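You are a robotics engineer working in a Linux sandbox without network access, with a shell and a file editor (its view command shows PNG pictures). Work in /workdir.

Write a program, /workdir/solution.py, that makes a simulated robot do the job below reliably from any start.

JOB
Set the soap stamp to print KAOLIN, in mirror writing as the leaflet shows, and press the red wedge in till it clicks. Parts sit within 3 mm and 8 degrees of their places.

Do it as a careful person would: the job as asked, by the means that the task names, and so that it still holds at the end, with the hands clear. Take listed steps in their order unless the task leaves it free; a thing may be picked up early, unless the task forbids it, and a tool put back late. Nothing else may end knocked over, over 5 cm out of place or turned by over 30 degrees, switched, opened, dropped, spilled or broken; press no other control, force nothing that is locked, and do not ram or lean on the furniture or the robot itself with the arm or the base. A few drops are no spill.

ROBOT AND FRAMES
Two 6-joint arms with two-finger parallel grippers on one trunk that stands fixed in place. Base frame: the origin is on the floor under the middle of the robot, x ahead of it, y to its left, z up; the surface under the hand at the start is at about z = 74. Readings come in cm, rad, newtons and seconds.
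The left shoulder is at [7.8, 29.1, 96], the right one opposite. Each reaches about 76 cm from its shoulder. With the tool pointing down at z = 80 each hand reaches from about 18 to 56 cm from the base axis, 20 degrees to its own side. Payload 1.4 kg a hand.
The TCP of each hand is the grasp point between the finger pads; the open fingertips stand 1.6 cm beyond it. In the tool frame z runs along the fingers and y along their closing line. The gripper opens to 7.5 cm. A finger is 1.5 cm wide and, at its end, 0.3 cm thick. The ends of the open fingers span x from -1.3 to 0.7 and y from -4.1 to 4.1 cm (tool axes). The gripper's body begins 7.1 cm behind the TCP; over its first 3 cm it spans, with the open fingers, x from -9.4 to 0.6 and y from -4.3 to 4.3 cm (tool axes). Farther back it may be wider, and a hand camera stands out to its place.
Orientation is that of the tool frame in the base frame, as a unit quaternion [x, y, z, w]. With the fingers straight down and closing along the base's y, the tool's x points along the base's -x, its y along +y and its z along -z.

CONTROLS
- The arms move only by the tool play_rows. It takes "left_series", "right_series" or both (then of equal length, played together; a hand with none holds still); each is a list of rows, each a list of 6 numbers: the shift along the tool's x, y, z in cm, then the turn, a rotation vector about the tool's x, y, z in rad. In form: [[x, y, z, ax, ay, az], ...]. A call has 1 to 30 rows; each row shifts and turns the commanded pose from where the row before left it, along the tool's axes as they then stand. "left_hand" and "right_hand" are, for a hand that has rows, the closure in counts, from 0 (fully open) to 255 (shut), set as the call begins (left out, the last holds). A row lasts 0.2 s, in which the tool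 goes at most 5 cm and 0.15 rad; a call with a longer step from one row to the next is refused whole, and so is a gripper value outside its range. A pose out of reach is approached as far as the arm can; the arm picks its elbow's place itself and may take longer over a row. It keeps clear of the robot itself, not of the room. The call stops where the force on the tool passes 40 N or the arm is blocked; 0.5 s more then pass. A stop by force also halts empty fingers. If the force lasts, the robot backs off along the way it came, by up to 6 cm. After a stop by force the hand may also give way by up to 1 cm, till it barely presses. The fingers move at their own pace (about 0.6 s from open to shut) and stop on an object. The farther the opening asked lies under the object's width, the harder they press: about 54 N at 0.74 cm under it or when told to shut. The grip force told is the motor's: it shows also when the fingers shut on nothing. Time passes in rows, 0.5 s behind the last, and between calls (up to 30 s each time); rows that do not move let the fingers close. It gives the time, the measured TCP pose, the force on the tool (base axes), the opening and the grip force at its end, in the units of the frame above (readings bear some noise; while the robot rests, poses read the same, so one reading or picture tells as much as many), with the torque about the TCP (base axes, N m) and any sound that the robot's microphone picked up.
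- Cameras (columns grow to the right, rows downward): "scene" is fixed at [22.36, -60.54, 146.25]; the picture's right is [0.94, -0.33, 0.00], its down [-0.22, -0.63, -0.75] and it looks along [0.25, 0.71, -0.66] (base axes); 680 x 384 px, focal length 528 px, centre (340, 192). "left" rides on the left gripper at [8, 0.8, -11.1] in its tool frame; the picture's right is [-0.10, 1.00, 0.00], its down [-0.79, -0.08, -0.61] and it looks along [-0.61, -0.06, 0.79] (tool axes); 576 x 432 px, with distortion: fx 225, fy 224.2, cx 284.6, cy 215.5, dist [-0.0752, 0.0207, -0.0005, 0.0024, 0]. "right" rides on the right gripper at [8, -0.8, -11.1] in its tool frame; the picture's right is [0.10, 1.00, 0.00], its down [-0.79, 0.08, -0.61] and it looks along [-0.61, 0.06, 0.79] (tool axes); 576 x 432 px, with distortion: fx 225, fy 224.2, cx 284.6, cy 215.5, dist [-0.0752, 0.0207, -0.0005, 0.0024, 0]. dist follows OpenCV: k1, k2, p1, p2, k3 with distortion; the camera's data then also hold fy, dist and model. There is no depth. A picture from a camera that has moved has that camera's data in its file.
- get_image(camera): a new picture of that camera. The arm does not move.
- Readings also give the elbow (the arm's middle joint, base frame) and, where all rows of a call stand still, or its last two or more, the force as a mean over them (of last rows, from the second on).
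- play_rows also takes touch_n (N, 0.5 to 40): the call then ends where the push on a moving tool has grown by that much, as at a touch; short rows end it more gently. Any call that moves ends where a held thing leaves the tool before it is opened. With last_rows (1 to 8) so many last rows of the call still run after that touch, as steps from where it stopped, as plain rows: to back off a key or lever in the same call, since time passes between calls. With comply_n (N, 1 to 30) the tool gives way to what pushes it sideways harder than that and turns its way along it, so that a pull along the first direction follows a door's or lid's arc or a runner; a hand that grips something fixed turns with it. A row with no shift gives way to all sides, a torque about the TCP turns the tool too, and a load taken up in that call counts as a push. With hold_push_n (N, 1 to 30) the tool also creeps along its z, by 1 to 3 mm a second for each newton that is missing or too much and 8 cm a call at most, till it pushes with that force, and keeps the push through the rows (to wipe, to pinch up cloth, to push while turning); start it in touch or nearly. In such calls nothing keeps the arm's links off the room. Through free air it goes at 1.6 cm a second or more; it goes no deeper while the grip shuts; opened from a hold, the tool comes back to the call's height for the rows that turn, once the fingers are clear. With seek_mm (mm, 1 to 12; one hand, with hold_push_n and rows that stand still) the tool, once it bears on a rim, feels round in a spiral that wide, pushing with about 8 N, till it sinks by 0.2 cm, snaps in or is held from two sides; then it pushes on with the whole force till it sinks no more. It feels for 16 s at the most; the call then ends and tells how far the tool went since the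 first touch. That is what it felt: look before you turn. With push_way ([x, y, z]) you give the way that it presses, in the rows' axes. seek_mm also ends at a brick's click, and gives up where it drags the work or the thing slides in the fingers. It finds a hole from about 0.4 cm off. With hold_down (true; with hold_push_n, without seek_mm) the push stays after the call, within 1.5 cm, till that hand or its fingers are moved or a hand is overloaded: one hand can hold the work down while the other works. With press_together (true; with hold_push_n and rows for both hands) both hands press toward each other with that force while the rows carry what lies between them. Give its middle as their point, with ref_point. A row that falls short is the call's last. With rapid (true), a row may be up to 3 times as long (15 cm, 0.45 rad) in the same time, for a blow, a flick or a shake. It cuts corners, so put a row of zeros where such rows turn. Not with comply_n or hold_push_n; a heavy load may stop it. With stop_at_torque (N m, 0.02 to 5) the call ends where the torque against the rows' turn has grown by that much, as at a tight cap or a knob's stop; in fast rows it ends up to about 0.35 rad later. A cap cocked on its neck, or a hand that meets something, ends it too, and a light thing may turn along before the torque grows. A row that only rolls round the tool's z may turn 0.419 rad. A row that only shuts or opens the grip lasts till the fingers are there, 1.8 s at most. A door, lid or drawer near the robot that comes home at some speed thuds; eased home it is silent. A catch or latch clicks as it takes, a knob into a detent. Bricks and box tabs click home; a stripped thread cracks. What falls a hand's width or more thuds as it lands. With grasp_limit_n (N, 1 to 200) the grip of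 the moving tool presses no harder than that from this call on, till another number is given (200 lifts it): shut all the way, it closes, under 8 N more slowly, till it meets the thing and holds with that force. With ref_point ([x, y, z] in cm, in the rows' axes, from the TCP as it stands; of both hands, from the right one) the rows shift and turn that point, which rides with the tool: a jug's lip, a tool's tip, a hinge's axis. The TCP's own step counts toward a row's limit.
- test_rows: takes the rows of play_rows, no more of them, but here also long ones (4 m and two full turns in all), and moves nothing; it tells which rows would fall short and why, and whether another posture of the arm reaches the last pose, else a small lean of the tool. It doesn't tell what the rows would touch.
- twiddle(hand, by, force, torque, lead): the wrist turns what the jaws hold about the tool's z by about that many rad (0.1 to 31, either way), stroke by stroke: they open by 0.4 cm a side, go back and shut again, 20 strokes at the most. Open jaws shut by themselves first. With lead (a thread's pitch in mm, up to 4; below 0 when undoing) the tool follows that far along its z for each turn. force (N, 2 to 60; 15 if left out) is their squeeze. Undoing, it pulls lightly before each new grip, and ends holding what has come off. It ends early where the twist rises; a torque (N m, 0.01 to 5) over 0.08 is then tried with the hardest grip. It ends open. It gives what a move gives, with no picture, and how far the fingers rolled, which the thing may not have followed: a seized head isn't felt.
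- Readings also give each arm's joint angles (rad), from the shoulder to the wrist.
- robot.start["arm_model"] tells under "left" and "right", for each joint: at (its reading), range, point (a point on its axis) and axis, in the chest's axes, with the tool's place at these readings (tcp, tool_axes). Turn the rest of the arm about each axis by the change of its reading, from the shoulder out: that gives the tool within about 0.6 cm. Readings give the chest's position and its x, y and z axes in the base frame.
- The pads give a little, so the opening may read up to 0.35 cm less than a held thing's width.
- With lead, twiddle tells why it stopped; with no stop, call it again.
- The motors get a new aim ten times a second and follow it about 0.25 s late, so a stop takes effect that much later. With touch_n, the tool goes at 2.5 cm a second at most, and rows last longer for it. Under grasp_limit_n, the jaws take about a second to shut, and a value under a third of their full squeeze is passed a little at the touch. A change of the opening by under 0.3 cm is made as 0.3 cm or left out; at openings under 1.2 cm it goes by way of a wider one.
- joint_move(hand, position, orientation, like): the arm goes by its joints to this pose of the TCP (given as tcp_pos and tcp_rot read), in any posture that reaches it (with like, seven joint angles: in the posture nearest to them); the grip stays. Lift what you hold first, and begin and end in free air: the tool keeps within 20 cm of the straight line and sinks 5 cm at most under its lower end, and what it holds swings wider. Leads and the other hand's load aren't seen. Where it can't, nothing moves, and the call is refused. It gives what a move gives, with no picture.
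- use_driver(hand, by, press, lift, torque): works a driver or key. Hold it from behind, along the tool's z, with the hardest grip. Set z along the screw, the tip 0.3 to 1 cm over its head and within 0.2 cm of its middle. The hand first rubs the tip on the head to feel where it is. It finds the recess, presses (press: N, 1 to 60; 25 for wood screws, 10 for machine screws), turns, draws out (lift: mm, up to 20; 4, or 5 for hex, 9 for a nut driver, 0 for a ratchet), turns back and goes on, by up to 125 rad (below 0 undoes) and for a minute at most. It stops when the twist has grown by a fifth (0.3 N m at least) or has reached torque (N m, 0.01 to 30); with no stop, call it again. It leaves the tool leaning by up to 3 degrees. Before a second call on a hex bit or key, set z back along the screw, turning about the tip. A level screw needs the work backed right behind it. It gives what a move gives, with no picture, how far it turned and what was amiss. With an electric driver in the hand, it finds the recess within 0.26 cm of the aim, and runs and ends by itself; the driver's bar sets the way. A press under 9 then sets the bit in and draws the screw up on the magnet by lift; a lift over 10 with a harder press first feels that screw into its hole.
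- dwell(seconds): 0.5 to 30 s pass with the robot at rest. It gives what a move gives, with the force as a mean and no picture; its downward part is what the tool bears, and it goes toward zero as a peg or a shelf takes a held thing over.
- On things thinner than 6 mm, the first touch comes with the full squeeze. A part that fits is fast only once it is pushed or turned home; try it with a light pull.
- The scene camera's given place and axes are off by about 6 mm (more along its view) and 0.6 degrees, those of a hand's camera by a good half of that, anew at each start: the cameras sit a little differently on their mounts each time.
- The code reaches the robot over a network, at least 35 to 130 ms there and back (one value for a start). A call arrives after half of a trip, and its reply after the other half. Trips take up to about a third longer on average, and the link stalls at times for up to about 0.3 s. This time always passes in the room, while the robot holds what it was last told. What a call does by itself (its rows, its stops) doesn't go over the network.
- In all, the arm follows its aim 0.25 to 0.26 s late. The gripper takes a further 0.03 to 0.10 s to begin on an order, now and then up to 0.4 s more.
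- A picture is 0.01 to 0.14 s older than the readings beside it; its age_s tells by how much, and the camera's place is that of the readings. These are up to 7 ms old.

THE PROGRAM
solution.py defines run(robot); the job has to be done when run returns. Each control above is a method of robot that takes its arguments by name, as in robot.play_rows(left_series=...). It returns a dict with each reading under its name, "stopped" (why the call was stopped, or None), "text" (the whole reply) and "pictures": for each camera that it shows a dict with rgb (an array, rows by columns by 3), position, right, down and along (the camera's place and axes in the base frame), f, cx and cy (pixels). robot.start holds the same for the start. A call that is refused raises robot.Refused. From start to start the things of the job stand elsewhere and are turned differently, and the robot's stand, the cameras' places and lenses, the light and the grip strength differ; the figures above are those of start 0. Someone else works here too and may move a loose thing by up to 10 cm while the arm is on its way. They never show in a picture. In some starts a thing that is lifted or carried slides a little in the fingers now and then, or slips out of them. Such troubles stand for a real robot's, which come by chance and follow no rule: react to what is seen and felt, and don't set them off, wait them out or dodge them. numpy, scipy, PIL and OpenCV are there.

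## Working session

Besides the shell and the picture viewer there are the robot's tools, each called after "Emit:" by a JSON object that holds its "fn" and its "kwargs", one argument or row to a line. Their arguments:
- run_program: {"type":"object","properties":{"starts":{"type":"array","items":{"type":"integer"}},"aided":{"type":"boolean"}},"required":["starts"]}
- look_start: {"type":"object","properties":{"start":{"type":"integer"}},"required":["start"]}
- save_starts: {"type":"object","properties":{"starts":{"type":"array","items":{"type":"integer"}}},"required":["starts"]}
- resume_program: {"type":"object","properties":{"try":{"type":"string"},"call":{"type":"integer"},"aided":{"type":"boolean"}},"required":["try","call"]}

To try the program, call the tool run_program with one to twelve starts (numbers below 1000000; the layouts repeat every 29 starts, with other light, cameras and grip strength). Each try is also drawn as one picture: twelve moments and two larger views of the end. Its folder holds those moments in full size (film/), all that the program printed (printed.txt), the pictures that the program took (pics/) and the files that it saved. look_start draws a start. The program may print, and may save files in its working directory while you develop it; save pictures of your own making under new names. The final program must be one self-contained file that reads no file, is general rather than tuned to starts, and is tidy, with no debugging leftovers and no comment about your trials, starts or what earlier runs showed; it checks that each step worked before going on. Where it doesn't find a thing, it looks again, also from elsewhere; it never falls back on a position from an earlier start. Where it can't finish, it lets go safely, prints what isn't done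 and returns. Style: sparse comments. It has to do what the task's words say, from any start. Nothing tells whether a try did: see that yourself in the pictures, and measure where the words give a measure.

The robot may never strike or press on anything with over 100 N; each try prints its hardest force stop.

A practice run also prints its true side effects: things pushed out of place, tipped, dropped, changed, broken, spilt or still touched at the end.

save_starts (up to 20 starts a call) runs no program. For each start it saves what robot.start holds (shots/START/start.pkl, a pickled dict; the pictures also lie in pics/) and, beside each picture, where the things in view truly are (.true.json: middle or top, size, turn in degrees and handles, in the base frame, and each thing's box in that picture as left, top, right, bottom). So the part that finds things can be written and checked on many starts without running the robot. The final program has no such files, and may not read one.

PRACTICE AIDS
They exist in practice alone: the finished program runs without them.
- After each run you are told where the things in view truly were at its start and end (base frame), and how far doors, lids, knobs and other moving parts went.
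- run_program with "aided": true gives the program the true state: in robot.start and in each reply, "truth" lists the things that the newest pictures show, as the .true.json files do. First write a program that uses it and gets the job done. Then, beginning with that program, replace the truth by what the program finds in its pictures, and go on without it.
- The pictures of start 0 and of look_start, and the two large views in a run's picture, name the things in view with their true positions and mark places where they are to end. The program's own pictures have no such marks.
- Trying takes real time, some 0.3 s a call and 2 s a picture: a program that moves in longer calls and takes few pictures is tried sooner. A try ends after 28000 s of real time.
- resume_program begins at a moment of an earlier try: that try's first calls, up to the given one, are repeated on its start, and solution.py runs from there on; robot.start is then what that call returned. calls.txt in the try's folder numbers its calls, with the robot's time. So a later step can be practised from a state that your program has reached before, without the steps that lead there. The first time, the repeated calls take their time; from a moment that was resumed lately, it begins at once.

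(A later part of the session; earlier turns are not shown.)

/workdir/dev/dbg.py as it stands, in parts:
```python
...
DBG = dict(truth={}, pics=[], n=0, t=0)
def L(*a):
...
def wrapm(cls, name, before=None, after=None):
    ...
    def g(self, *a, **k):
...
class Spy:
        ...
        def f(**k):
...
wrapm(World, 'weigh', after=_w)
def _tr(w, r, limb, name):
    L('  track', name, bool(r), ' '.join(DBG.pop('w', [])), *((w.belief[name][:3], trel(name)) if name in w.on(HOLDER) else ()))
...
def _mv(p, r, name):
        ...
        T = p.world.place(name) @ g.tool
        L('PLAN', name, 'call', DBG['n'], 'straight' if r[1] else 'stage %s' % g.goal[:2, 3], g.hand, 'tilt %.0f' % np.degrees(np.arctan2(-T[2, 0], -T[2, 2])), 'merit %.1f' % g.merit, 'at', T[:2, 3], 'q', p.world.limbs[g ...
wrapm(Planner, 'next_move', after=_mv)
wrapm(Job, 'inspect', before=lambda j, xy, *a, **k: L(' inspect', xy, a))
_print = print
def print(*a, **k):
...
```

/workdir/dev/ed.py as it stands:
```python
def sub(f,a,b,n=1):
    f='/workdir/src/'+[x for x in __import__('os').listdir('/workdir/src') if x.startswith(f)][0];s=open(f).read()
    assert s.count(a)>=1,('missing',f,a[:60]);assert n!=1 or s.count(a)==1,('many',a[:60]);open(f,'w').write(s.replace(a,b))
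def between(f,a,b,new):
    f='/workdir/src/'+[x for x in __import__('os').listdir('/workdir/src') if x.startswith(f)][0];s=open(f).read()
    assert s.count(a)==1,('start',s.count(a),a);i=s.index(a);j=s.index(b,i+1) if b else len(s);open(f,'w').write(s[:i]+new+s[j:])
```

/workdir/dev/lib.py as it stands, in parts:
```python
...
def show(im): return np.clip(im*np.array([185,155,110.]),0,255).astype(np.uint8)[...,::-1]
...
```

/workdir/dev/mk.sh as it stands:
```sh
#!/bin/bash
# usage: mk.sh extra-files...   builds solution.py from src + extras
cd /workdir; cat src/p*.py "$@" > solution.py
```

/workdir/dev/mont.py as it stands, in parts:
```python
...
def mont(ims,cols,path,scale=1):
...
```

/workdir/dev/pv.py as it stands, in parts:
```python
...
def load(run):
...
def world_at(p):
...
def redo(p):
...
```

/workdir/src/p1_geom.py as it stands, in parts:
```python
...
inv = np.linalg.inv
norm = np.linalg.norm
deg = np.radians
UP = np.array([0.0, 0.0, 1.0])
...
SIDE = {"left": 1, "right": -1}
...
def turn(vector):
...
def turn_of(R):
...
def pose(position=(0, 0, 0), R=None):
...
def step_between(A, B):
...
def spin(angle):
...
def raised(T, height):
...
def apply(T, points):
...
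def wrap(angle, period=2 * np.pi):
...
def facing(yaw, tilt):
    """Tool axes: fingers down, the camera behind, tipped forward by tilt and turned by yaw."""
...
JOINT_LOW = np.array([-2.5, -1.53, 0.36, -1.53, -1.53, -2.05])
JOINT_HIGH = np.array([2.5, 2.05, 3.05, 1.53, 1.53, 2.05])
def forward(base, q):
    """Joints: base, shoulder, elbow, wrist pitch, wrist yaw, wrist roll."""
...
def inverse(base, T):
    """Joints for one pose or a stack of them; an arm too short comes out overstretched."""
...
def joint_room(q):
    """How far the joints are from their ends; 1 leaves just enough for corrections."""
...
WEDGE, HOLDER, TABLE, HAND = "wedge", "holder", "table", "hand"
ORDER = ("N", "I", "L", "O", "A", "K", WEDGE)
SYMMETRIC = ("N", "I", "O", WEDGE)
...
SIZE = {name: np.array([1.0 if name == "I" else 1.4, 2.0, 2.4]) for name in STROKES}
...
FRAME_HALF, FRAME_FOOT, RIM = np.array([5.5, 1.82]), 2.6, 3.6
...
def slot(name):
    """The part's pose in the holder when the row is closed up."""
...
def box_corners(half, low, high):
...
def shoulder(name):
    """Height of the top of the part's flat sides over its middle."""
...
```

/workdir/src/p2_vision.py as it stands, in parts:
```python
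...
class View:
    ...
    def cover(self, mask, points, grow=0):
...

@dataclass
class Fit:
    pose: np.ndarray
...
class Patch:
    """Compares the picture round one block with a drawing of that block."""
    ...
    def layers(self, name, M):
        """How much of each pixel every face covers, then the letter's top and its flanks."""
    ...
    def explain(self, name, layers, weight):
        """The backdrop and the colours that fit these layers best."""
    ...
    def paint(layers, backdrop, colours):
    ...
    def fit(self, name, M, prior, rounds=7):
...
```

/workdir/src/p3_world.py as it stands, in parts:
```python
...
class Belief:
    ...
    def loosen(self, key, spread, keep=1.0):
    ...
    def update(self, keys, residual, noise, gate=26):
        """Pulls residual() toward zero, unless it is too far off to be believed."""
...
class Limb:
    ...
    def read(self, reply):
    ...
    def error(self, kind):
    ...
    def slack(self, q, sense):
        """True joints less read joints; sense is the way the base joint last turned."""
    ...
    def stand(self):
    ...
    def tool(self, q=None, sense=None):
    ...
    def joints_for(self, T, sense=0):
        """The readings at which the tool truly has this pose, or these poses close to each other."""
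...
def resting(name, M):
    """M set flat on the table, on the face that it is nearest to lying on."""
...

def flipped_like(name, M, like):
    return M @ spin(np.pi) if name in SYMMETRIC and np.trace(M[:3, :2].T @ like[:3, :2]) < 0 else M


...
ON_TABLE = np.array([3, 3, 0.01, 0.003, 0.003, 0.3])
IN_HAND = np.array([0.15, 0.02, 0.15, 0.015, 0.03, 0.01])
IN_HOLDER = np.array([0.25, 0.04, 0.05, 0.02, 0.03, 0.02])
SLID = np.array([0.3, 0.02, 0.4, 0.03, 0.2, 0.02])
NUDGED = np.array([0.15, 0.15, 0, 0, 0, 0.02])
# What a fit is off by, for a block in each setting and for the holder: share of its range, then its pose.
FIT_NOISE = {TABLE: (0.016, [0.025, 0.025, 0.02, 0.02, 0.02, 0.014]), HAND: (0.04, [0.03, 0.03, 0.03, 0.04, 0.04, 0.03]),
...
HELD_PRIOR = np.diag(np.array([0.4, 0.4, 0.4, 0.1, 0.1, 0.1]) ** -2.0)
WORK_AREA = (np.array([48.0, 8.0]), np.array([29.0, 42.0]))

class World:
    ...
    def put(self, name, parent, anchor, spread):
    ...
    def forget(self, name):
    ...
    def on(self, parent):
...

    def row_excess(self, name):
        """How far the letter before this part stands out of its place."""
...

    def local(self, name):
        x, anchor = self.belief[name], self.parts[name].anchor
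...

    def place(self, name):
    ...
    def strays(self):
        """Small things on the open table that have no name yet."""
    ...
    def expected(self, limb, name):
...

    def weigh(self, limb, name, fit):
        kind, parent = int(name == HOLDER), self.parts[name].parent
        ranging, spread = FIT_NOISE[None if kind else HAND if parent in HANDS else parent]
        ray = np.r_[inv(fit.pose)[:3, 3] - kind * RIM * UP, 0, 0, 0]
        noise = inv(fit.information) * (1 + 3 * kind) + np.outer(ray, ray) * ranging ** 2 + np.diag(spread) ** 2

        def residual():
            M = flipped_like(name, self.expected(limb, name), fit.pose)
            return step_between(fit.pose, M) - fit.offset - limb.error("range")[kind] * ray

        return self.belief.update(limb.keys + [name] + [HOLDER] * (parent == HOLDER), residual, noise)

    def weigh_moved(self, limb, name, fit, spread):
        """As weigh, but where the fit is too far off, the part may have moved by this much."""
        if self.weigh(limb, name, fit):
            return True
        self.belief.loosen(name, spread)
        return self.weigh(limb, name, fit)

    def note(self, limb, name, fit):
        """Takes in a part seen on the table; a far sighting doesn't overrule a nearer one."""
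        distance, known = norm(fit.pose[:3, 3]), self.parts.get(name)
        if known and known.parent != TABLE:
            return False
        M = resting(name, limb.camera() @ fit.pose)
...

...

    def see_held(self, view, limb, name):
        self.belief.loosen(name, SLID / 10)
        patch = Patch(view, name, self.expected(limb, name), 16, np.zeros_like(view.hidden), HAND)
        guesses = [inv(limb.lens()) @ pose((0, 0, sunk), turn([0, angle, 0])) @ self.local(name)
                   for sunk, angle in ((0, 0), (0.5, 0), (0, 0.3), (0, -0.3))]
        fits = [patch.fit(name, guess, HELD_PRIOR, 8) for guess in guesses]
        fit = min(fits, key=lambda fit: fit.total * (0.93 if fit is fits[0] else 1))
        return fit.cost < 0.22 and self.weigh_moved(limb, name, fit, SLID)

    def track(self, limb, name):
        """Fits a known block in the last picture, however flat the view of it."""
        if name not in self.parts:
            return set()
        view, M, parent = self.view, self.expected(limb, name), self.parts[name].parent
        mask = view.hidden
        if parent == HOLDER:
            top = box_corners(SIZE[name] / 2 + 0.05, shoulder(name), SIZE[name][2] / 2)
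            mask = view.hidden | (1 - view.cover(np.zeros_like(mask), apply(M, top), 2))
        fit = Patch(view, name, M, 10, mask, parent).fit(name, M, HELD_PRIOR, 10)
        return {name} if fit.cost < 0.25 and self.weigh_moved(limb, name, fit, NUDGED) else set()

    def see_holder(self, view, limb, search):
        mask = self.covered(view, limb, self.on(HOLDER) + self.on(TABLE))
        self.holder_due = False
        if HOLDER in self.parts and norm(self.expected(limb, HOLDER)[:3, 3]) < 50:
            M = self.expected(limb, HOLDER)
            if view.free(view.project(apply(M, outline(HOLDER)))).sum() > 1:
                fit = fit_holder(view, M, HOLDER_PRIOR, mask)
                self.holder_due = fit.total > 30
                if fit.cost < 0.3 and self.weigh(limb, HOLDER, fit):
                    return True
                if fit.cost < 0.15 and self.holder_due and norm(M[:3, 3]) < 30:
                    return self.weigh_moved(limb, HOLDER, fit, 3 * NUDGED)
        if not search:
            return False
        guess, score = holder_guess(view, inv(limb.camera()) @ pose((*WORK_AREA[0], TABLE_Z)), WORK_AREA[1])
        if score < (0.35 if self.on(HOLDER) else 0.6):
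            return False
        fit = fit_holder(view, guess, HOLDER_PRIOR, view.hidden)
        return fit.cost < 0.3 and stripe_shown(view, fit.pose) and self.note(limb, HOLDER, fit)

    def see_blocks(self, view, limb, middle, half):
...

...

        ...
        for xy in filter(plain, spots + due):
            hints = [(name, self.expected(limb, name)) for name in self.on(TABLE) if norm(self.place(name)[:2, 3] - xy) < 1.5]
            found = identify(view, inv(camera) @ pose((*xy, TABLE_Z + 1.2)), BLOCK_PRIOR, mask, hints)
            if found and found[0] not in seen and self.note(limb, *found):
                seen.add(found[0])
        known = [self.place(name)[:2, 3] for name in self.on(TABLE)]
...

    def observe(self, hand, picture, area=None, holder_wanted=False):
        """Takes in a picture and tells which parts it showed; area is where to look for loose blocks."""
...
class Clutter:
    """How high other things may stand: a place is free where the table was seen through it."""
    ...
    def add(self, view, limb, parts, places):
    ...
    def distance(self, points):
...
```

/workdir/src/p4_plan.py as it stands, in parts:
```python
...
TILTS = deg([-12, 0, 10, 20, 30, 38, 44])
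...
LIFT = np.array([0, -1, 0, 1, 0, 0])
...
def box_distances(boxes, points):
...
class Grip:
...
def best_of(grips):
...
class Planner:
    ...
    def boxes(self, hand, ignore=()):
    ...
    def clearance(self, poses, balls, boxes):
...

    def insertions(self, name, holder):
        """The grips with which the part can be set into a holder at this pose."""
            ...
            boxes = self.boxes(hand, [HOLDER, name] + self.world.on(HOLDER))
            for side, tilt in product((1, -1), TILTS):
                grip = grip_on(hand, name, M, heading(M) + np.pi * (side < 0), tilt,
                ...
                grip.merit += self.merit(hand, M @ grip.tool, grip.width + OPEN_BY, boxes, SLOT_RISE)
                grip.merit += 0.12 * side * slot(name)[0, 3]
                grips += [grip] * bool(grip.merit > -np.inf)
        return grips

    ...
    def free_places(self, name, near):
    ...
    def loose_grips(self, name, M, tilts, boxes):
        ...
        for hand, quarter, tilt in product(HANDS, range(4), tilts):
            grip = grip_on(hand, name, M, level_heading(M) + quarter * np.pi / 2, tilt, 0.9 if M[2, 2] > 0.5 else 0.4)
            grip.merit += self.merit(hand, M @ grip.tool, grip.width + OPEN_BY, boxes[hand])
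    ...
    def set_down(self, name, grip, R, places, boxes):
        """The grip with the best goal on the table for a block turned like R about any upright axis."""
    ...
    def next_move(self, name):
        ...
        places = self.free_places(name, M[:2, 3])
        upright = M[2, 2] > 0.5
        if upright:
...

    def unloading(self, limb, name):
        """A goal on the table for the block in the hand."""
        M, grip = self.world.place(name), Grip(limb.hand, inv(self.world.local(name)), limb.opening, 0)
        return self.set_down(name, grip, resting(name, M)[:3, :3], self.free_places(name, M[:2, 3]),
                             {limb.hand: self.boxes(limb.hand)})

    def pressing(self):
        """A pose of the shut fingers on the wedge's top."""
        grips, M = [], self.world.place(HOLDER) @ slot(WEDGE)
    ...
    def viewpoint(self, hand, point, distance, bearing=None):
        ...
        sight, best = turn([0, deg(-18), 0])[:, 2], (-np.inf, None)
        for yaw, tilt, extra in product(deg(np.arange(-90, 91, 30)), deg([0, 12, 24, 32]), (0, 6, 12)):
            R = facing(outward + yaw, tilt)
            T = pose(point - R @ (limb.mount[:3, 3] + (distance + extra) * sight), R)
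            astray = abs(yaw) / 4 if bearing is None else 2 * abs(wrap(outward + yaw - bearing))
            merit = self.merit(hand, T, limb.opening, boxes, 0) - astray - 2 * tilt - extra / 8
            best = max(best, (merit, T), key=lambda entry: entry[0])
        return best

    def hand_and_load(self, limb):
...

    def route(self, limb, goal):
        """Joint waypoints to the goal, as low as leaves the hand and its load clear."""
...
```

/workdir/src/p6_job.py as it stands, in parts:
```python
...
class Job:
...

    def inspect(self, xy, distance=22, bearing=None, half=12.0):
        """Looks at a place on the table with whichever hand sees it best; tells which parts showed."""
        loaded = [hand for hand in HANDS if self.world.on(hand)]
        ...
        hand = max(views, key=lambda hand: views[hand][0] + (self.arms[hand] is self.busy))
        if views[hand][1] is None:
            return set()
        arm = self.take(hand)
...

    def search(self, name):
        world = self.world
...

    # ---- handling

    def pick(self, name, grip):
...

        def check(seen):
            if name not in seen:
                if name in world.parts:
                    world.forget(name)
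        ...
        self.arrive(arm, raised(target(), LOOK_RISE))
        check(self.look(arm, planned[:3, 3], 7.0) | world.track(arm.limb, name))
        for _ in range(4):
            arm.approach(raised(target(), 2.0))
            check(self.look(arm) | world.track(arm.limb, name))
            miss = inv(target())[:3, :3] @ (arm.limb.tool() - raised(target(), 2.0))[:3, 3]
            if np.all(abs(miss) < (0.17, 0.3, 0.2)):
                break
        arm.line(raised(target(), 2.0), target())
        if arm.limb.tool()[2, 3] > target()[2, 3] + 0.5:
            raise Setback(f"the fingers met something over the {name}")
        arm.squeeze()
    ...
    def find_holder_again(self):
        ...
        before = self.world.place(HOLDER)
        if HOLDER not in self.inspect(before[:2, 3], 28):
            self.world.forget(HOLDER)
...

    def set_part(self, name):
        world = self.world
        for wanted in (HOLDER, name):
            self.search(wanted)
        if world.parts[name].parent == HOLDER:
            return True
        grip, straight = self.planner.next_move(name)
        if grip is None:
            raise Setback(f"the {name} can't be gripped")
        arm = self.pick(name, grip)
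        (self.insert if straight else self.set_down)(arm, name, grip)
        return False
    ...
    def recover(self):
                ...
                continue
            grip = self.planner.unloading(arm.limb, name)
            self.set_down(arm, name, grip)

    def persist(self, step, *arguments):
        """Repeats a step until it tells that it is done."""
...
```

```bash
cd /workdir; grep -n -A200 "PLAN wedge" runs/020_start0/log.txt | grep -v "approach" | cut -c1-170 | head -52; grep -n -B3 "no clear way" runs/020_start0/log.txt | tail -22 | head -8| cut -c1-170; python3 dev/x6.py 020_start1 '(15,16,17)'
```

```text
207:  466 PLAN wedge call 223 stage [43. -6.] right tilt 20 merit 10.9 at [ 48.09 -11.43] q [0.41 0.81 1.58 0.41 0.02 0.07]
209-  481   pic 56 r Ew  
210-  481   track wedge True 
212-  485   pic 57 r   
213-  485   track wedge True 
214-  487   line [ 0.  0. -2.] err [-0.05  0.05  0.1 ] F [0.5, 0.0, 0.5]
215-  489   squeeze 1.94 21.4
216-  492   line [0. 0. 5.] err [0.12 0.1  0.25] F [-0.8, -0.3, -2.0]
218-  497   pic 58 r Ehw w:0.20! w:0.20 h:0.00  grip [ 0.47  0.31 24.62] rel [-18.36  12.55   1.94] [  2. -25.  17.] TRUE [-18.77  12.62   2.25] yaw 17 tilt 0
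220-  511   line [ 0.   0.  -1.7] err [-0.14  0.   -0.02] F [0.1, 0.0, 1.2]
221-  515   line [0. 0. 5.] err [0.41 0.43 0.74] F [0.0, -0.7, -0.9]
222:  515 PLAN wedge call 241 stage [43.  0.] right tilt 10 merit 12.4 at [43.   -6.39] q [ 0.59  0.86  1.45  0.78 -0.18 -1.31]
224-  525   pic 59 r E  
225-  525   track wedge False 
226-  525 PRINT Trying again: the wedge isn't where it was
227-  525  inspect [42.86 -6.  ] (30,)
229-  534   pic 60 r Eh h:0.10 
230-  534  inspect [41.11 -6.75] (20,)
232-  540   pic 61 r Eh h:0.03 w:0.10! 
233-  540  inspect [57.26 28.02] (20,)
235-  553   pic 62 l   
236-  553  inspect [62.5 27.5] (20,)
237-  556   line [0. 0. 3.] err [-0.03  0.09  0.05] F [-0.1, 0.7, -1.0]
239-  563   pic 63 l   
240-  563  inspect [62.5  30.25] (20,)
242-  571   pic 64 l   
243-  571  inspect [68.75 32.25] (20,)
245-  577   pic 65 l   
246-  577  inspect [47.  0.] (32,)
248-  585   pic 66 l E  
249-  585  inspect [32.  0.] (32,)
251-  591   pic 67 l Th h:0.00 
252-  591  inspect [ 47. -18.] (32,)
254-  598   pic 68 l E  
255-  598  inspect [ 32. -18.] (32,)
257-  604   pic 69 l w  
258:  604 PLAN wedge call 277 stage [40.  0.] right tilt 10 merit 13.0 at [41.01 -6.67] q [ 0.6   0.8   1.56  0.66 -0.15 -0.9 ]
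260-  619   pic 70 r hw h:0.02 w:0.13! 
261-  619   track wedge True 
262-  619 PRINT Trying again: the wedge has moved
263:  619 PLAN wedge call 282 straight right tilt -12 merit 5.1 at [41.53 -7.67] q [ 0.69  1.03  1.2   1.05  0.15 -0.87]
265-  625   pic 71 r  w:0.08! w:0.08! w:0.08! 
266-  625   track wedge False w:0.08! w:0.08!
267-  625 PRINT Trying again: the wedge isn't where it was
268-  625  inspect [41.53 -6.41] (30,)
270-  634   pic 72 r Eh h:0.07 
271-  634  inspect [41.03 -6.66] (20,)
273-  643   pic 73 r Eh h:0.00 w:0.09! 
274-  643  inspect [62.75 30.5 ] (20,)
276-  656   pic 74 l   
277-  656  inspect [57.  29.5] (20,)
279-  666   pic 75 l   
181-  416   line [0. 0. 5.] err [-0.09  0.13 -0.22] F [-0.8, -0.1, -2.2]
182:  416 PRINT Trying again: no clear way
--
529- 1361   approach [0.02 0.2  0.13] bias [ -5   3 -18  10   1  -6]
530- 1361   pic 154 l   
531- 1361  inspect [62. 36.] (32,)
532: 1361 PRINT Trying again: no clear way
533- 1361  inspect [41.38 -5.68] (30,)
15 N 0.13 [ 0.06  0.07 -0.02] [-4.3  0.9 -4.2] [0.029 0.007 0.007 0.006 0.005 0.01 ]
16 N 0.18 [-0.08  0.06  0.15] [-4.   0.8 -2.5] [0.034 0.008 0.007 0.007 0.006 0.012]
17 N 0.11 [-0.37  0.01  0.69] [2.2 7.4 1.4] [0.059 0.019 0.023 0.012 0.025 0.03 ]
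```

View /workdir/tmp/a.png

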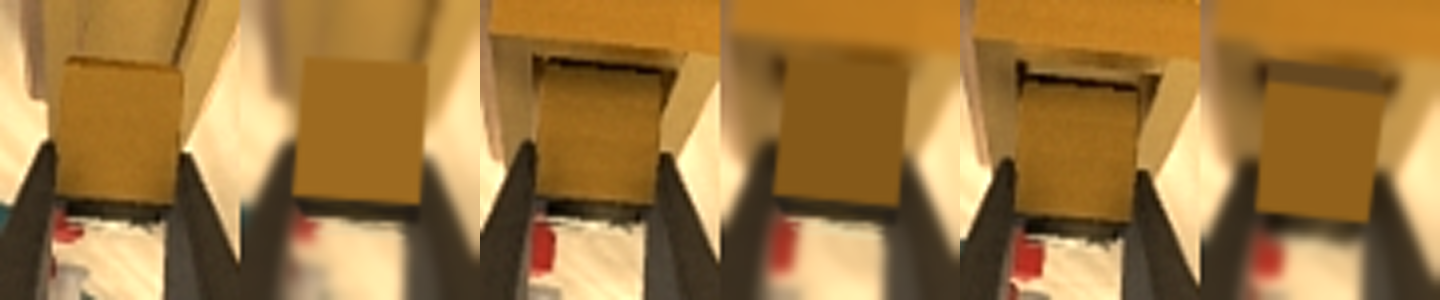

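```bash
cd /workdir; cat >> dev/pv.py <<'E'
def replay(P,upto):
    "world after picture upto, with the clutter map"
    clutter=Clutter()
    for p in P[:upto+1]:
        if p['area'] is None and p is not P[upto]:continue
        w=world_at(p);w.clutter=clutter;w.observe(p['hand'],p['pic'],p['area'],p['wanted'])
    return w
E
cat > dev/x7.py <<'E'
from pv import *
P=load('020_start0');w=replay(P[:10]+[P[154]],10);pl=Planner(w);L=w.limbs['left']
print(L.tool()[:3,3],L.joints)
def why(q):
    T=(L.stand()@forward(L.base,q+L.slack(q,0)))[None];b=pl.hand_and_load(L);pts=apply(T[0],b[:,:3]);bx=pl.boxes('left')
    d=[(box_distances([x],pts)-b[:,3]).min() for x in bx];c=w.clutter.distance(pts)-np.maximum(b[:,3],.6)
    return 'box%d %.1f clutter %.1f'%(np.argmin(d),min(d),c.min()),pts[c.argmin()]
print(why(L.joints));g=L.joints_for(high_pose('left',*PARK));print(why(g))
for lift in(0,.15,.4,.55):
    a=L.joints+LIFT*lift;print(lift,[why(q)[0] for q in np.linspace(a,g,5)])
E
python3 dev/x7.py
```

```text
[54.338 41.705 87.182] [ 0.137  0.812  1.129  0.958 -0.543 -1.269]
('box10 9.8 clutter -1.0', array([51.947, 44.925, 90.732]))
('box2 2.4 clutter 11.7', array([27.673, 43.963, 96.327]))
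0 ['box10 9.8 clutter -1.0', 'box10 12.9 clutter 0.0', 'box10 17.1 clutter 2.3', 'box2 8.9 clutter 9.1', 'box2 2.4 clutter 11.7']
0.15 ['box10 15.5 clutter 0.1', 'box10 17.3 clutter 1.6', 'box2 15.5 clutter 5.2', 'box2 8.0 clutter 10.5', 'box2 2.4 clutter 11.7']
0.4 ['box10 25.3 clutter 9.6', 'box2 19.3 clutter 8.8', 'box2 12.2 clutter 10.3', 'box2 6.5 clutter 12.9', 'box2 2.4 clutter 11.7']
0.55 ['box2 21.1 clutter 13.1', 'box2 15.8 clutter 13.4', 'box2 10.0 clutter 13.3', 'box2 5.5 clutter 14.1', 'box2 2.4 clutter 11.7']
```

```bash
cd /workdir; cat > dev/x8.py <<'E'
from pv import *
import re
o=[]
for run in sys.argv[1:]:
  P=load(run);log=open(glob.glob('runs/'+run+'*/log.txt')[0]).read()
  for k,n in re.findall(r'pic (\d+) .*\n +\d+ +track (\w+) False.*TRUE',log):
    p=P[int(k)];w,s=redo(p);v=w.view;L=w.limbs[p['hand']];M=w.expected(L,n)
    top = box_corners(SIZE[n] / 2 + 0.05, shoulder(n), SIZE[n][2] / 2)
    mask = v.hidden | (1 - v.cover(np.zeros_like(v.hidden), apply(M, top), 2))
    pt=Patch(v,n,M,10,mask,HOLDER);f=pt.fit(n,M,HELD_PRIOR,10);print(run,k,n,f.cost,step_between(M,f.pose),f.offset,np.sqrt(np.diag(inv(f.information))))
    Ly=pt.layers(n,f.pose);b,c,u=pt.explain(n,Ly,pt.open);im=np.hstack([pt.image,pt.paint(Ly,b,c)*(.5+.5*pt.open[...,None])])
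    o.append(cv2.resize(show(im),(480,300),interpolation=cv2.INTER_CUBIC))
mont(o,3,'tmp/a.png')
print(load('020_start2')[40]['truth']['O'])
E
python3 dev/x8.py 020_start0 020_start3; python3 dev/pv.py 020_start2 '[32,33]' && cp tmp/a.png tmp/b.png; python3 dev/x8.py 020_start0 020_start3 >/dev/null
```

```text
020_start0 19 I 0.11986300993078877 [ 0.021  0.021  1.008  0.056  0.386 -0.029] [-0.011 -0.016  0.106 -0.01   0.028  0.002] [0.017 0.021 0.052 0.02  0.016 0.007]
020_start3 27 I 0.11013657069836506 [-0.145 -0.011  0.716  0.032  0.415 -0.026] [-0.009  0.002  0.095  0.01   0.023 -0.002] [0.017 0.024 0.06  0.024 0.015 0.007]
{'name': 'letter o block', 'centre': [56.6, -5.9, 75.0], 'size': [1.4, 2.0, 2.4], 'yaw': -43.0, 'tilt': 90, 'foot_top_z': [74.0, 76.0]}
```

View /workdir/tmp/a.png

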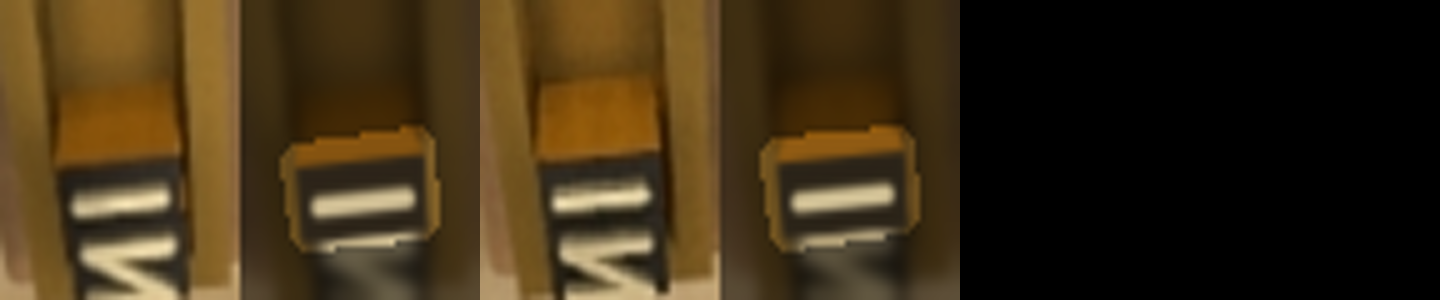

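```bash
cd /workdir; cat > tmp/e.py <<'E'
import sys;sys.path.insert(0,'dev')
from ed import *
between('p3','# What a fit is off by','WORK_AREA =','''# What a fit is off by: a share of its range, then its pose.
FIT_NOISE = {TABLE: (0.016, [0.025, 0.025, 0.02, 0.02, 0.02, 0.014]),
             HAND: (0.04, [0.03, 0.03, 0.03, 0.04, 0.04, 0.03]),
             HOLDER: (0.016, [0.03, 0.02, 0.03, 0.02, 0.015, 0.008])}
BLOCK_PRIOR = prior_of([1, 1, 1, 0.07, 0.07, 0.5])
FALLEN_PRIOR = prior_of([1, 1, 0.1, 0.02, 0.02, 0.5])
HOLDER_PRIOR = prior_of([1, 1, 1, 0.07, 0.07, 0.2])
HELD_PRIOR = prior_of([0.4, 0.4, 0.4, 0.1, 0.1, 0.1])
SEATED_PRIOR = prior_of([0.3, 0.3, 0.02, 0.003, 0.003, 0.01])
POSTURES = [turn(deg(axis)) for axis in ((0, 0, 0), (180, 0, 0), (90, 0, 0), (-90, 0, 0), (0, 90, 0), (0, -90, 0))]
''')
sub('p3','''@dataclass
class Part:''','''def prior_of(spread):
    return np.diag(np.array(spread) ** -2.0)


def turned_prior(prior, M):
    """A prior given in the table's axes, in those of a part at M."""
    R = np.kron(np.eye(2), M[:3, :3])
    return R.T @ prior @ R


@dataclass
class Part:''')
between('p3','    def weigh(','    def weigh_moved(','''    def weigh(self, limb, name, fit):
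        parent = self.parts[name].parent
        if parent == HOLDER:
            return self.weigh_top(limb, name, fit)
        kind = int(name == HOLDER)
        ranging, spread = FIT_NOISE[HOLDER if kind else TABLE if parent == TABLE else HAND]
        ray = np.r_[inv(fit.pose)[:3, 3] - kind * RIM * UP, 0, 0, 0]
        noise = inv(fit.information) * (1 + 3 * kind) + np.outer(ray, ray) * ranging ** 2 + np.diag(spread) ** 2

        def residual():
            M = flipped_like(name, self.expected(limb, name), fit.pose)
            return step_between(fit.pose, M) - fit.offset - limb.error("range")[kind] * ray * norm(ray) / 28

        return self.belief.update(limb.keys + [name], residual, noise)

    def weigh_top(self, limb, name, fit):
        """Of a block in the row, only the direction of its top is told by a picture."""
        top = shoulder(name) * UP
        seen = apply(fit.pose, top)
        return self.belief.update(limb.keys + [name, HOLDER],
                                  lambda: np.cross(apply(self.expected(limb, name), top), seen / norm(seen)),
                                  0.06 ** 2 * np.eye(3))

''')
between('p3','    def see_held(','    def see_holder(','''    def see_held(self, view, limb, name):
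        self.belief.loosen(name, SLID / 10)
        patch = Patch(view, name, self.expected(limb, name), 16, np.zeros_like(view.hidden), HAND)
        for sunk in (0, 0.4, 0.8):
            fit = patch.fit(name, inv(limb.camera()) @ raised(self.place(name), -sunk), HELD_PRIOR, 10)
            if fit.cost < 0.22:
                return self.weigh_moved(limb, name, fit, SLID)
        return False

    def track(self, limb, name, setting=None):
        """Whether a known block shows in the last picture, however flat the view of it."""
        if name not in self.parts:
            return False
        view, M, parent = self.view, self.expected(limb, name), self.parts[name].parent
        mask, prior = view.hidden, HELD_PRIOR
        if parent == HOLDER:
            top = box_corners(SIZE[name] / 2 + 0.05, shoulder(name), SIZE[name][2] / 2)
            mask, prior = view.hidden | (1 - view.cover(np.zeros_like(mask), apply(M, top), 2)), SEATED_PRIOR
        fit = Patch(view, name, M, 10, mask, setting or parent).fit(name, M, prior, 10)
        return fit.cost < 0.25 and self.weigh_moved(limb, name, fit, NUDGED)

    def sighting(self, limb):
        return self.view, limb, limb.joints, limb.sense

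    def see_fallen(self, name, xy, sightings):
        """Tells from several pictures on which face the part lies at xy, if it is there."""
        postures = POSTURES[:3] + POSTURES[4:5] if name in SYMMETRIC else POSTURES
        guesses = [(0, resting(name, pose((*xy, 0)) @ spin(yaw) @ pose(R=R)), [])
                   for R in postures for yaw in deg(np.arange(0, 360, 30))]
        for view, limb, q, sense in sightings:
            camera, fitted = limb.camera(q, sense), []
            patch = Patch(view, name, inv(camera) @ guesses[0][1], 12, view.hidden)
            for score, M, fits in guesses:
                fit = patch.fit(name, inv(camera) @ M, turned_prior(FALLEN_PRIOR, M), 6)
                fitted.append((score + np.log(fit.total + 1) + 3 * min(fit.cost, 0.5),
                               resting(name, camera @ fit.pose), fits + [fit]))
            guesses = []
            for entry in sorted(fitted, key=lambda entry: entry[0]):
                if len(guesses) < 14 and all(norm(turn_of(inv(entry[1]) @ flipped_like(name, other[1], entry[1]))) > 0.3
                                             for other in guesses):
                    guesses.append(entry)
        _, M, fits = guesses[0]
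        if np.median([fit.cost for fit in fits]) > 0.25:
            return False
        self.put(name, TABLE, M, FALLEN_SPREAD)
        self.spots = [spot for spot in self.spots if norm(spot - M[:2, 3]) > 2]
        return True

''')
sub('p3','IN_HAND =','FALLEN_SPREAD = np.array([0.4, 0.4, 0.01, 0.003, 0.003, 0.1])\nIN_HAND =')
sub('p3','''for name in self.on(TABLE) if norm(self.place(name)[:2, 3] - xy) < 1.5]
''','''for name in self.on(TABLE) if norm(self.place(name)[:2, 3] - xy) < 1.5]
            if any(not upright(self.place(name)) for name, _ in hints):
                continue
''')
sub('p3','def flipped_like(','''def upright(M):
    return M[2, 2] > 0.5


def flipped_like(''')
sub('p3','''        if known and known.parent != TABLE:
            return False''','''        if known and (known.parent != TABLE or not upright(known.anchor)):
            return False''')
sub('p4','0.9 if M[2, 2] > 0.5 else 0.4','0.9 if upright(M) else 0.4')
sub('p4','''    def insertions(self, name, holder):''','''    def insertions(self, name, holder, tilts=TILTS):''')
sub('p4','for side, tilt in product((1, -1), TILTS):','for side, tilt in product((1, -1), tilts):')
sub('p4','grip.merit += 0.12 * side * slot(name)[0, 3]\n','grip.merit += 0.12 * side * slot(name)[0, 3]\n                grip.goal = np.eye(4)\n')
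between('p4','        upright = M[2, 2] > 0.5','    def unloading(','''        if upright(M):
            ways = (partial(self.fetching, name, insertions=self.insertions(name, world.place(HOLDER), tilts), boxes=boxes)
                    for tilts in (TILTS[:4], TILTS[:5], TILTS))
        else:
            ways = [partial(self.righting, name, places=places, boxes=boxes)]
        for onward in ways:
            grip = onward(M)
            if grip:
                return grip, upright(M)
            grip = self.staging(name, M, places, onward, boxes)
            if grip:
                return grip, False
        return None, False

''')
between('p4','    def route(',None,'''    def lifts(self, limb, q):
        """Joints that hold the hand ever higher over where q has it."""
        T, found = forward(limb.base, q), [q]
        for height in (3, 6, 10, 15, 21):
            above = inverse(limb.base, raised(T, height))
            found.append(above if joint_room(above) > 0.5 else np.clip(found[-1] + 0.1 * LIFT, JOINT_LOW + 0.05, JOINT_HIGH - 0.05))
        return found

    def route(self, limb, goal):
        """Joint waypoints to the goal, as low as leaves the hand and its load clear."""
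        balls, boxes = self.hand_and_load(limb), self.boxes(limb.hand)
        boxes[1:3] = [(M, np.subtract(half, 1.5)) for M, half in boxes[1:3]]

        def clear(a, b):
            path = np.linspace(a, b, 2 + int(abs(b - a)[:3].max() / 0.04 + abs(b - a)[3:].max() / 0.15))
            offset = limb.slack(b, 0)
            return self.clearance(np.array([limb.stand() @ forward(limb.base, q + offset) for q in path]), balls, boxes)

        def legs(q):
            least = min(clear(q, q), 1.0) - 0.3
            return [(k, above, clear(q, above) - least) for k, above in enumerate(self.lifts(limb, q))]

        def direct(start, end):
            options = []
            for (up, a, first), (down, b, last) in sorted(product(legs(start), legs(end)), key=lambda p: p[0][0] + p[1][0]):
                options.append((min(first, last, clear(a, b) - 1.2), [a] * (up > 0) + [b] * (down > 0) + [end]))
                if options[-1][0] > 0:
                    break
            return max(options, key=lambda option: option[0])

        spare, waypoints = direct(limb.joints, goal)
        if spare < 0:
            hub = limb.joints_for(pose((34, 18 * SIDE[limb.hand], 98), facing(0, 0)))
            (first, there), (last, onward) = direct(limb.joints, hub), direct(hub, goal)
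            if min(first, last) > spare + 0.2:
                spare, waypoints = min(first, last), there + onward
        return waypoints if spare > -0.8 else None
''')
sub('p4','''- astray - 2 * tilt - extra / 8
''','''- astray - 2 * tilt - extra / 8
            if merit > best[0] and self.clearance(T[None], self.hand_and_load(limb), boxes) < 2:
                continue
''')
between('p6','    def search(','    # ---- handling','''    def examine(self, name, xy):
        """Looks at a thing from three sides, to tell whether it is this part and how it lies."""
        world, sightings = self.world, []
        for bearing in (0, 1.7, -1.7):
            seen = self.inspect(xy, 19, bearing, 6.0)
            if seen is None:
                continue
            near = [other for other in seen if other != HOLDER and norm(world.place(other)[:2, 3] - xy) < 2]
            if set(near) - {WEDGE} or (near and name != WEDGE):
                return
            if not sightings:
                spots = [world.place(other)[:2, 3] for other in near] + [s for s in world.spots if norm(s - xy) < 2]
                if not spots:
                    return
                xy = spots[0]
            sightings.append(world.sighting(self.busy.limb))
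        if sightings and not world.see_fallen(name, xy, sightings) and name in world.parts:
            world.forget(name)

    def search(self, name):
        """Looks round where the part was last, then over the whole table."""
        world = self.world
        if name in world.parts:
            return
        last = world.last_place.get(name, WORK_AREA[0])
        grid = sorted(product((32, 47, 60), (-16, 0, 16, 30)), key=lambda xy: norm(xy - last))
        examined = []
        for xy in [last] * (name in world.last_place) + [np.array(xy, float) for xy in grid]:
            self.inspect(xy, 30, half=16.0)
            if name == WEDGE and name in world.parts and name in world.last_place:
                self.examine(name, world.place(name)[:2, 3])
            for spot in sorted(world.strays(), key=lambda spot: norm(spot - xy)):
                if name in world.parts or name == HOLDER or norm(spot - xy) > 14:
                    break
                if all(norm(spot - old) > 2.5 for old in examined):
                    examined.append(spot)
                    self.examine(name, spot)
            if name in world.parts:
                return
        raise Setback(f"the {name} isn't to be found")

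''')
sub('p6','''        if views[hand][1] is None:
            return set()''','''        if views[hand][1] is None:
            return None''')
sub('p6','''def inspect(self, xy, distance=22, bearing=None, half=12.0):
        """Looks at a place on the table with whichever hand sees it best; tells which parts showed."""''','''def inspect(self, xy, distance, bearing=None, half=12.0):
        """Looks at a place with whichever hand sees it best; tells which parts showed, or None if neither can."""''')
sub('p6','if HOLDER not in self.inspect(before[:2, 3], 28):','if HOLDER not in (self.inspect(before[:2, 3], 28) or ()):')
sub('p6','''        def check(seen):
            if name not in seen:''','''        def check(shown):
            if not shown:''')
sub('p6','check(self.look(arm, planned[:3, 3], 7.0) | world.track(arm.limb, name))','check(name in self.look(arm, planned[:3, 3], 7.0) or world.track(arm.limb, name))')
sub('p6','''            check(self.look(arm) | world.track(arm.limb, name))''','''            self.look(arm)
            check(world.track(arm.limb, name) or world.track(arm.limb, name, HAND))''')
sub('p6','''            if name not in seen:
                raise Setback(f"the {name} doesn't sit right in the fingers")''','''            slid = step_between(flipped_like(name, inv(grip.tool), world.local(name)), world.local(name))
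            if name not in seen or norm(slid[:3]) > 0.7 or norm(slid[3:]) > 0.25:
                raise Setback(f"the {name} doesn't sit right in the fingers")''')
sub('p6','''        self.look(arm)
        if not world.track(arm.limb, name):
            print("not seen in holder", name)
''','''        self.look(arm)
        if not world.track(arm.limb, name):
            self.find_holder_again()
            if not world.track(self.busy.limb, name):
                world.forget(name)
                raise Setback(f"the {name} isn't in the channel")
''')
between('p6','    def set_part(','        if grip is None:','''    def set_part(self, name):
        world = self.world
        for wanted in (HOLDER, name):
            self.search(wanted)
        if world.parts[name].parent == TABLE:
            grip, straight = self.planner.next_move(name)
        elif world.excess(name) > (0.3 if name == ORDER[-2] else 0.7):
            grip, straight = best_of(self.planner.insertions(name, world.place(HOLDER))), True
        else:
            return True
''')
between('p3','    def row_excess(','    def local(','''    def excess(self, name):
        """How far a part in the holder stands toward the red end from its place."""
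        return max(self.local(name)[0, 3] - slot(name)[0, 3], 0)

    def row_excess(self, name):
        return sum(self.excess(other) for other in ORDER[:ORDER.index(name)][-1:])

''')
sub('p6','''            grip = self.planner.unloading(arm.limb, name)
''','''            grip = self.planner.unloading(arm.limb, name)
            if grip is None:
                raise Setback(f"the {name} can't be set down")
''')
between('p4','    def unloading(','    def pressing(','''    def unloading(self, limb, name):
        """A goal on the table for the block in the hand."""
        M, grip = self.world.place(name), Grip(limb.hand, inv(self.world.local(name)), limb.opening, 0)
        places, boxes = self.free_places(name, M[:2, 3]), {limb.hand: self.boxes(limb.hand)}
        return (self.set_down(name, grip, resting(name, M)[:3, :3], places, boxes)
                or self.set_down(name, grip, M[:3, :3], places, boxes))

''')
sub('p4','''            astray = abs(yaw) / 4 if bearing is None else 2 * abs(wrap(outward + yaw - bearing))''','''            astray = abs(yaw) / 4 if bearing is None else 2 * abs(wrap(outward + yaw - bearing))''')
sub('p4','deg(np.arange(-90, 91, 30)), deg([0, 12, 24, 32])','deg(np.arange(-120, 121, 30)), deg([0, 12, 24, 32])')
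E
python3 tmp/e.py
python3 - <<'E'
s=open('/workdir/dev/dbg.py').read()
s=s.replace("def _tr(w, r, limb, name):","def _tr(w, r, limb, name, *a):")
s=s.replace("_print = print","""def _fall(w, r, name, xy, sightings):
    t = DBG['truth'].get(name, {})
    L('  FALLEN', name, r, *((w.place(name)[:3, 3], 'z', w.place(name)[:3, 2], 'x', w.place(name)[:3, 0]) if r else ()), 'TRUE', t.get('centre'), t.get('yaw'), t.get('tilt'))
    DBG['pics'][-1]['fallen'] = (name, xy, len(sightings))
wrapm(World, 'see_fallen', after=_fall)
_print = print""")
s=s.replace("'straight' if r[1] else 'stage %s' % g.goal[:2, 3]","'straight' if r[1] else 'stage %s up %.1f>%.1f' % (g.goal[:2, 3], p.world.place(name)[2, 2], g.goal[2, 2])")
open('/workdir/dev/dbg.py','w').write(s)
open('/workdir/dev/sab.py','w').write('''

# ---- practice only: drop each part once, to get fallen blocks to work on
_pick = Job.pick
_rng = np.random.default_rng(1)
def _drop(job, name, grip, done=set()):
    arm = _pick(job, name, grip)
    if name not in done:
        done.add(name)
        q = arm.goal + np.array([0, 0, 0, _rng.uniform(-.6, .1), _rng.uniform(-.6, .6), 0])
        q[1] -= 0.05
        arm.drive([np.clip(q, JOINT_LOW + .1, JOINT_HIGH - .1)], 2)
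        arm.open_to(5); job.robot.dwell(seconds=1); job.world.forget(name)
        raise Setback('SABOTAGE ' + name)
    return arm
Job.pick = _drop
''')
E
dev/mk.sh dev/dbg.py dev/sab.py; python3 -c "
import sys;sys.path.insert(0,'dev')
from pv import *
P=load('020_start3');w=replay(P,9);pl=Planner(w);t=time.time();print(pl.next_move('N')[0].merit,time.time()-t);L=w.limbs['left'];t=time.time();v=pl.viewpoint('left',np.array([45,10,75.5]),19,1.7);print(v[0],time.time()-t);print(len(pl.route(L,L.joints_for(v[1]))),time.time()-t)
P=load('020_start2');w,s=redo(P[33]);t=time.time();print(w.see_fallen('O',np.array([56.5,-6.2]),[w.sighting(w.limbs['right'])]),time.time()-t,w.place('O'))"
```

```text
7.673907651604266 0.29117345809936523
1.7842688672407605 0.08036971092224121
1 0.11129474639892578
True 1.9816217422485352 [[ 0.727 -0.687  0.    56.434]
 [-0.687 -0.727 -0.    -6.427]
 [ 0.    -0.    -1.    75.2  ]
 [ 0.     0.     0.     1.   ]]
```

Emit:
{"fn": "run_program", "kwargs": {
  "starts": [3,5],
  "aided": true
}}

```text
start 3: the program ran to its end; ended at 1004 s after 384 calls; force stops 0; side effects: none; picture: runs/021_start3/film.png
truly, at the start (base frame, cm): stamp holder middle [41.3, 18.3, 75.8], turned 157.0 degrees; letter n block middle [36.3, 27.9, 75.2], turned -126.0 degrees; letter i block middle [52.1, 11.2, 75.2], turned -18.0 degrees; letter l block middle [53.4, 25.4, 75.2], turned 42.0 degrees; letter o block middle [63.3, 6.6, 75.2], turned -10.0 degrees; letter a block middle [53.0, 32.2, 75.2], turned -171.0 degrees; letter k block middle [59.1, 20.2, 75.2], turned 179.0 degrees; lock wedge middle [39.4, -0.1, 75.0], turned -9.0 degrees; letter t block middle [48.3, 30.0, 75.2], turned -90.0 degrees; mould tube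 middle [58.3, -11.0, 80.0], turned -90.0 degrees; silicone end plug middle [52.8, -20.0, 75.0], turned -90.0 degrees; letter e block middle [54.8, 7.0, 75.2], turned -90.0 degrees; battery pack middle [52.3, 48.0, 76.2], turned -90.0 degrees; kaolin dose jar middle [61.3, 46.5, 76.7], turned -90.0 degrees; clamp knob middle [52.3, 55.5, 75.0], turned -90.0 degrees; flower screen middle [61.8, -20.0, 75.1], turned -90.0 degrees
truly, at the end (base frame, cm): stamp holder middle [41.3, 18.3, 75.8], turned 157.0 degrees; letter n block middle [44.9, 16.7, 77.9], turned 157.0 degrees; letter i block middle [49.5, -0.9, 74.5], turned 110.0 degrees; letter l block middle [53.4, 25.4, 75.2], turned 42.0 degrees; letter o block middle [63.3, 6.6, 75.2], turned -10.0 degrees; letter a block middle [53.0, 32.2, 75.2], turned -171.0 degrees; letter k block middle [59.1, 20.2, 75.2], turned 179.0 degrees; lock wedge middle [39.4, -0.1, 75.0], turned -9.0 degrees; letter t block middle [48.3, 30.0, 75.2], turned -90.0 degrees; kaolin dose jar middle [61.3, 46.5, 76.7], turned -90.0 degrees; column mould base middle [59.8, -35.0, 82.5], turned -90.0 degrees; silicone end plug middle [52.8, -20.0, 75.0], turned -90.0 degrees
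Trying again: SABOTAGE N
Trying again: SABOTAGE I
Trying again: the I isn't where it was
Trying again: the I isn't to be found
Trying again: the I isn't where it was
Trying again: the I isn't to be found
Trying again: the I isn't where it was
Trying again: the I isn't to be found
Trying again: the I isn't where it was
Trying again: the I isn't where it was
Trying again: the I isn't where it was
not set I
calls 384 pics 115 time 1003.9 cpu 93

start 5: the program ran to its end; ended at 696 s after 257 calls; force stops 0; side effects: none; picture: runs/021_start5/film.png
truly, at the start (base frame, cm): stamp holder middle [55.5, 20.8, 75.8], turned 66.0 degrees; letter n block middle [50.8, 32.1, 75.2], turned -40.0 degrees; letter i block middle [43.5, -7.6, 75.2], turned 57.0 degrees; letter l block middle [34.3, 16.6, 75.2], turned 13.0 degrees; letter o block middle [52.4, 5.6, 75.2], turned -39.0 degrees; letter a block middle [49.0, -7.6, 75.2], turned -171.0 degrees; letter k block middle [58.8, -8.7, 75.2], turned -15.0 degrees; lock wedge middle [54.0, -1.7, 75.0], turned -166.0 degrees; mould tube middle [53.3, -21.0, 80.0], turned -90.0 degrees; letter e block middle [49.8, -3.0, 75.2], turned -90.0 degrees; letter t block middle [43.3, 20.0, 75.2], turned -90.0 degrees; silicone end plug middle [47.8, -30.0, 75.0], turned -90.0 degrees; battery pack middle [47.3, 38.0, 76.2], turned -90.0 degrees; flower screen middle [56.8, -30.0, 75.1], turned -90.0 degrees; kaolin dose jar middle [56.3, 36.5, 76.7], turned -90.0 degrees; clamp knob middle [47.3, 45.5, 75.0], turned -90.0 degrees
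truly, at the end (base frame, cm): stamp holder middle [55.5, 20.8, 75.8], turned 66.0 degrees; letter n block middle [57.9, 22.4, 78.3], turned 143.0 degrees; letter i block middle [43.5, -7.6, 75.2], turned 57.0 degrees; letter l block middle [34.3, 16.6, 75.2], turned 13.0 degrees; letter o block middle [52.4, 5.6, 75.2], turned -39.0 degrees; letter a block middle [49.0, -7.6, 75.2], turned -171.0 degrees; letter k block middle [58.8, -8.7, 75.2], turned -15.0 degrees; lock wedge middle [54.0, -1.7, 75.0], turned -166.0 degrees; stand post middle [47.3, 52.5, 82.8], turned -90.0 degrees; battery pack middle [47.3, 38.0, 76.2], turned -90.0 degrees; clamp knob middle [47.3, 45.5, 75.0], turned -90.0 degrees; silicone end plug middle [47.8, -30.0, 75.0], turned -90.0 degrees; letter t block middle [43.3, 20.0, 75.2], turned -90.0 degrees; kaolin dose jar middle [56.3, 36.5, 76.7], turned -90.0 degrees; holder arm middle [55.3, 48.3, 74.7], turned 180.0 degrees; column mould base middle [54.8, -45.0, 82.5], turned -90.0 degrees
Trying again: SABOTAGE N
Trying again: the N isn't to be found
Trying again: the N isn't to be found
Trying again: the N can't be gripped
Trying again: the N can't be gripped
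Trying again: the N can't be gripped
Trying again: the N can't be gripped
Trying again: the N can't be gripped
Trying again: the N can't be gripped
Trying again: the N can't be gripped
not set N
calls 257 pics 84 time 696.4 cpu 77
```

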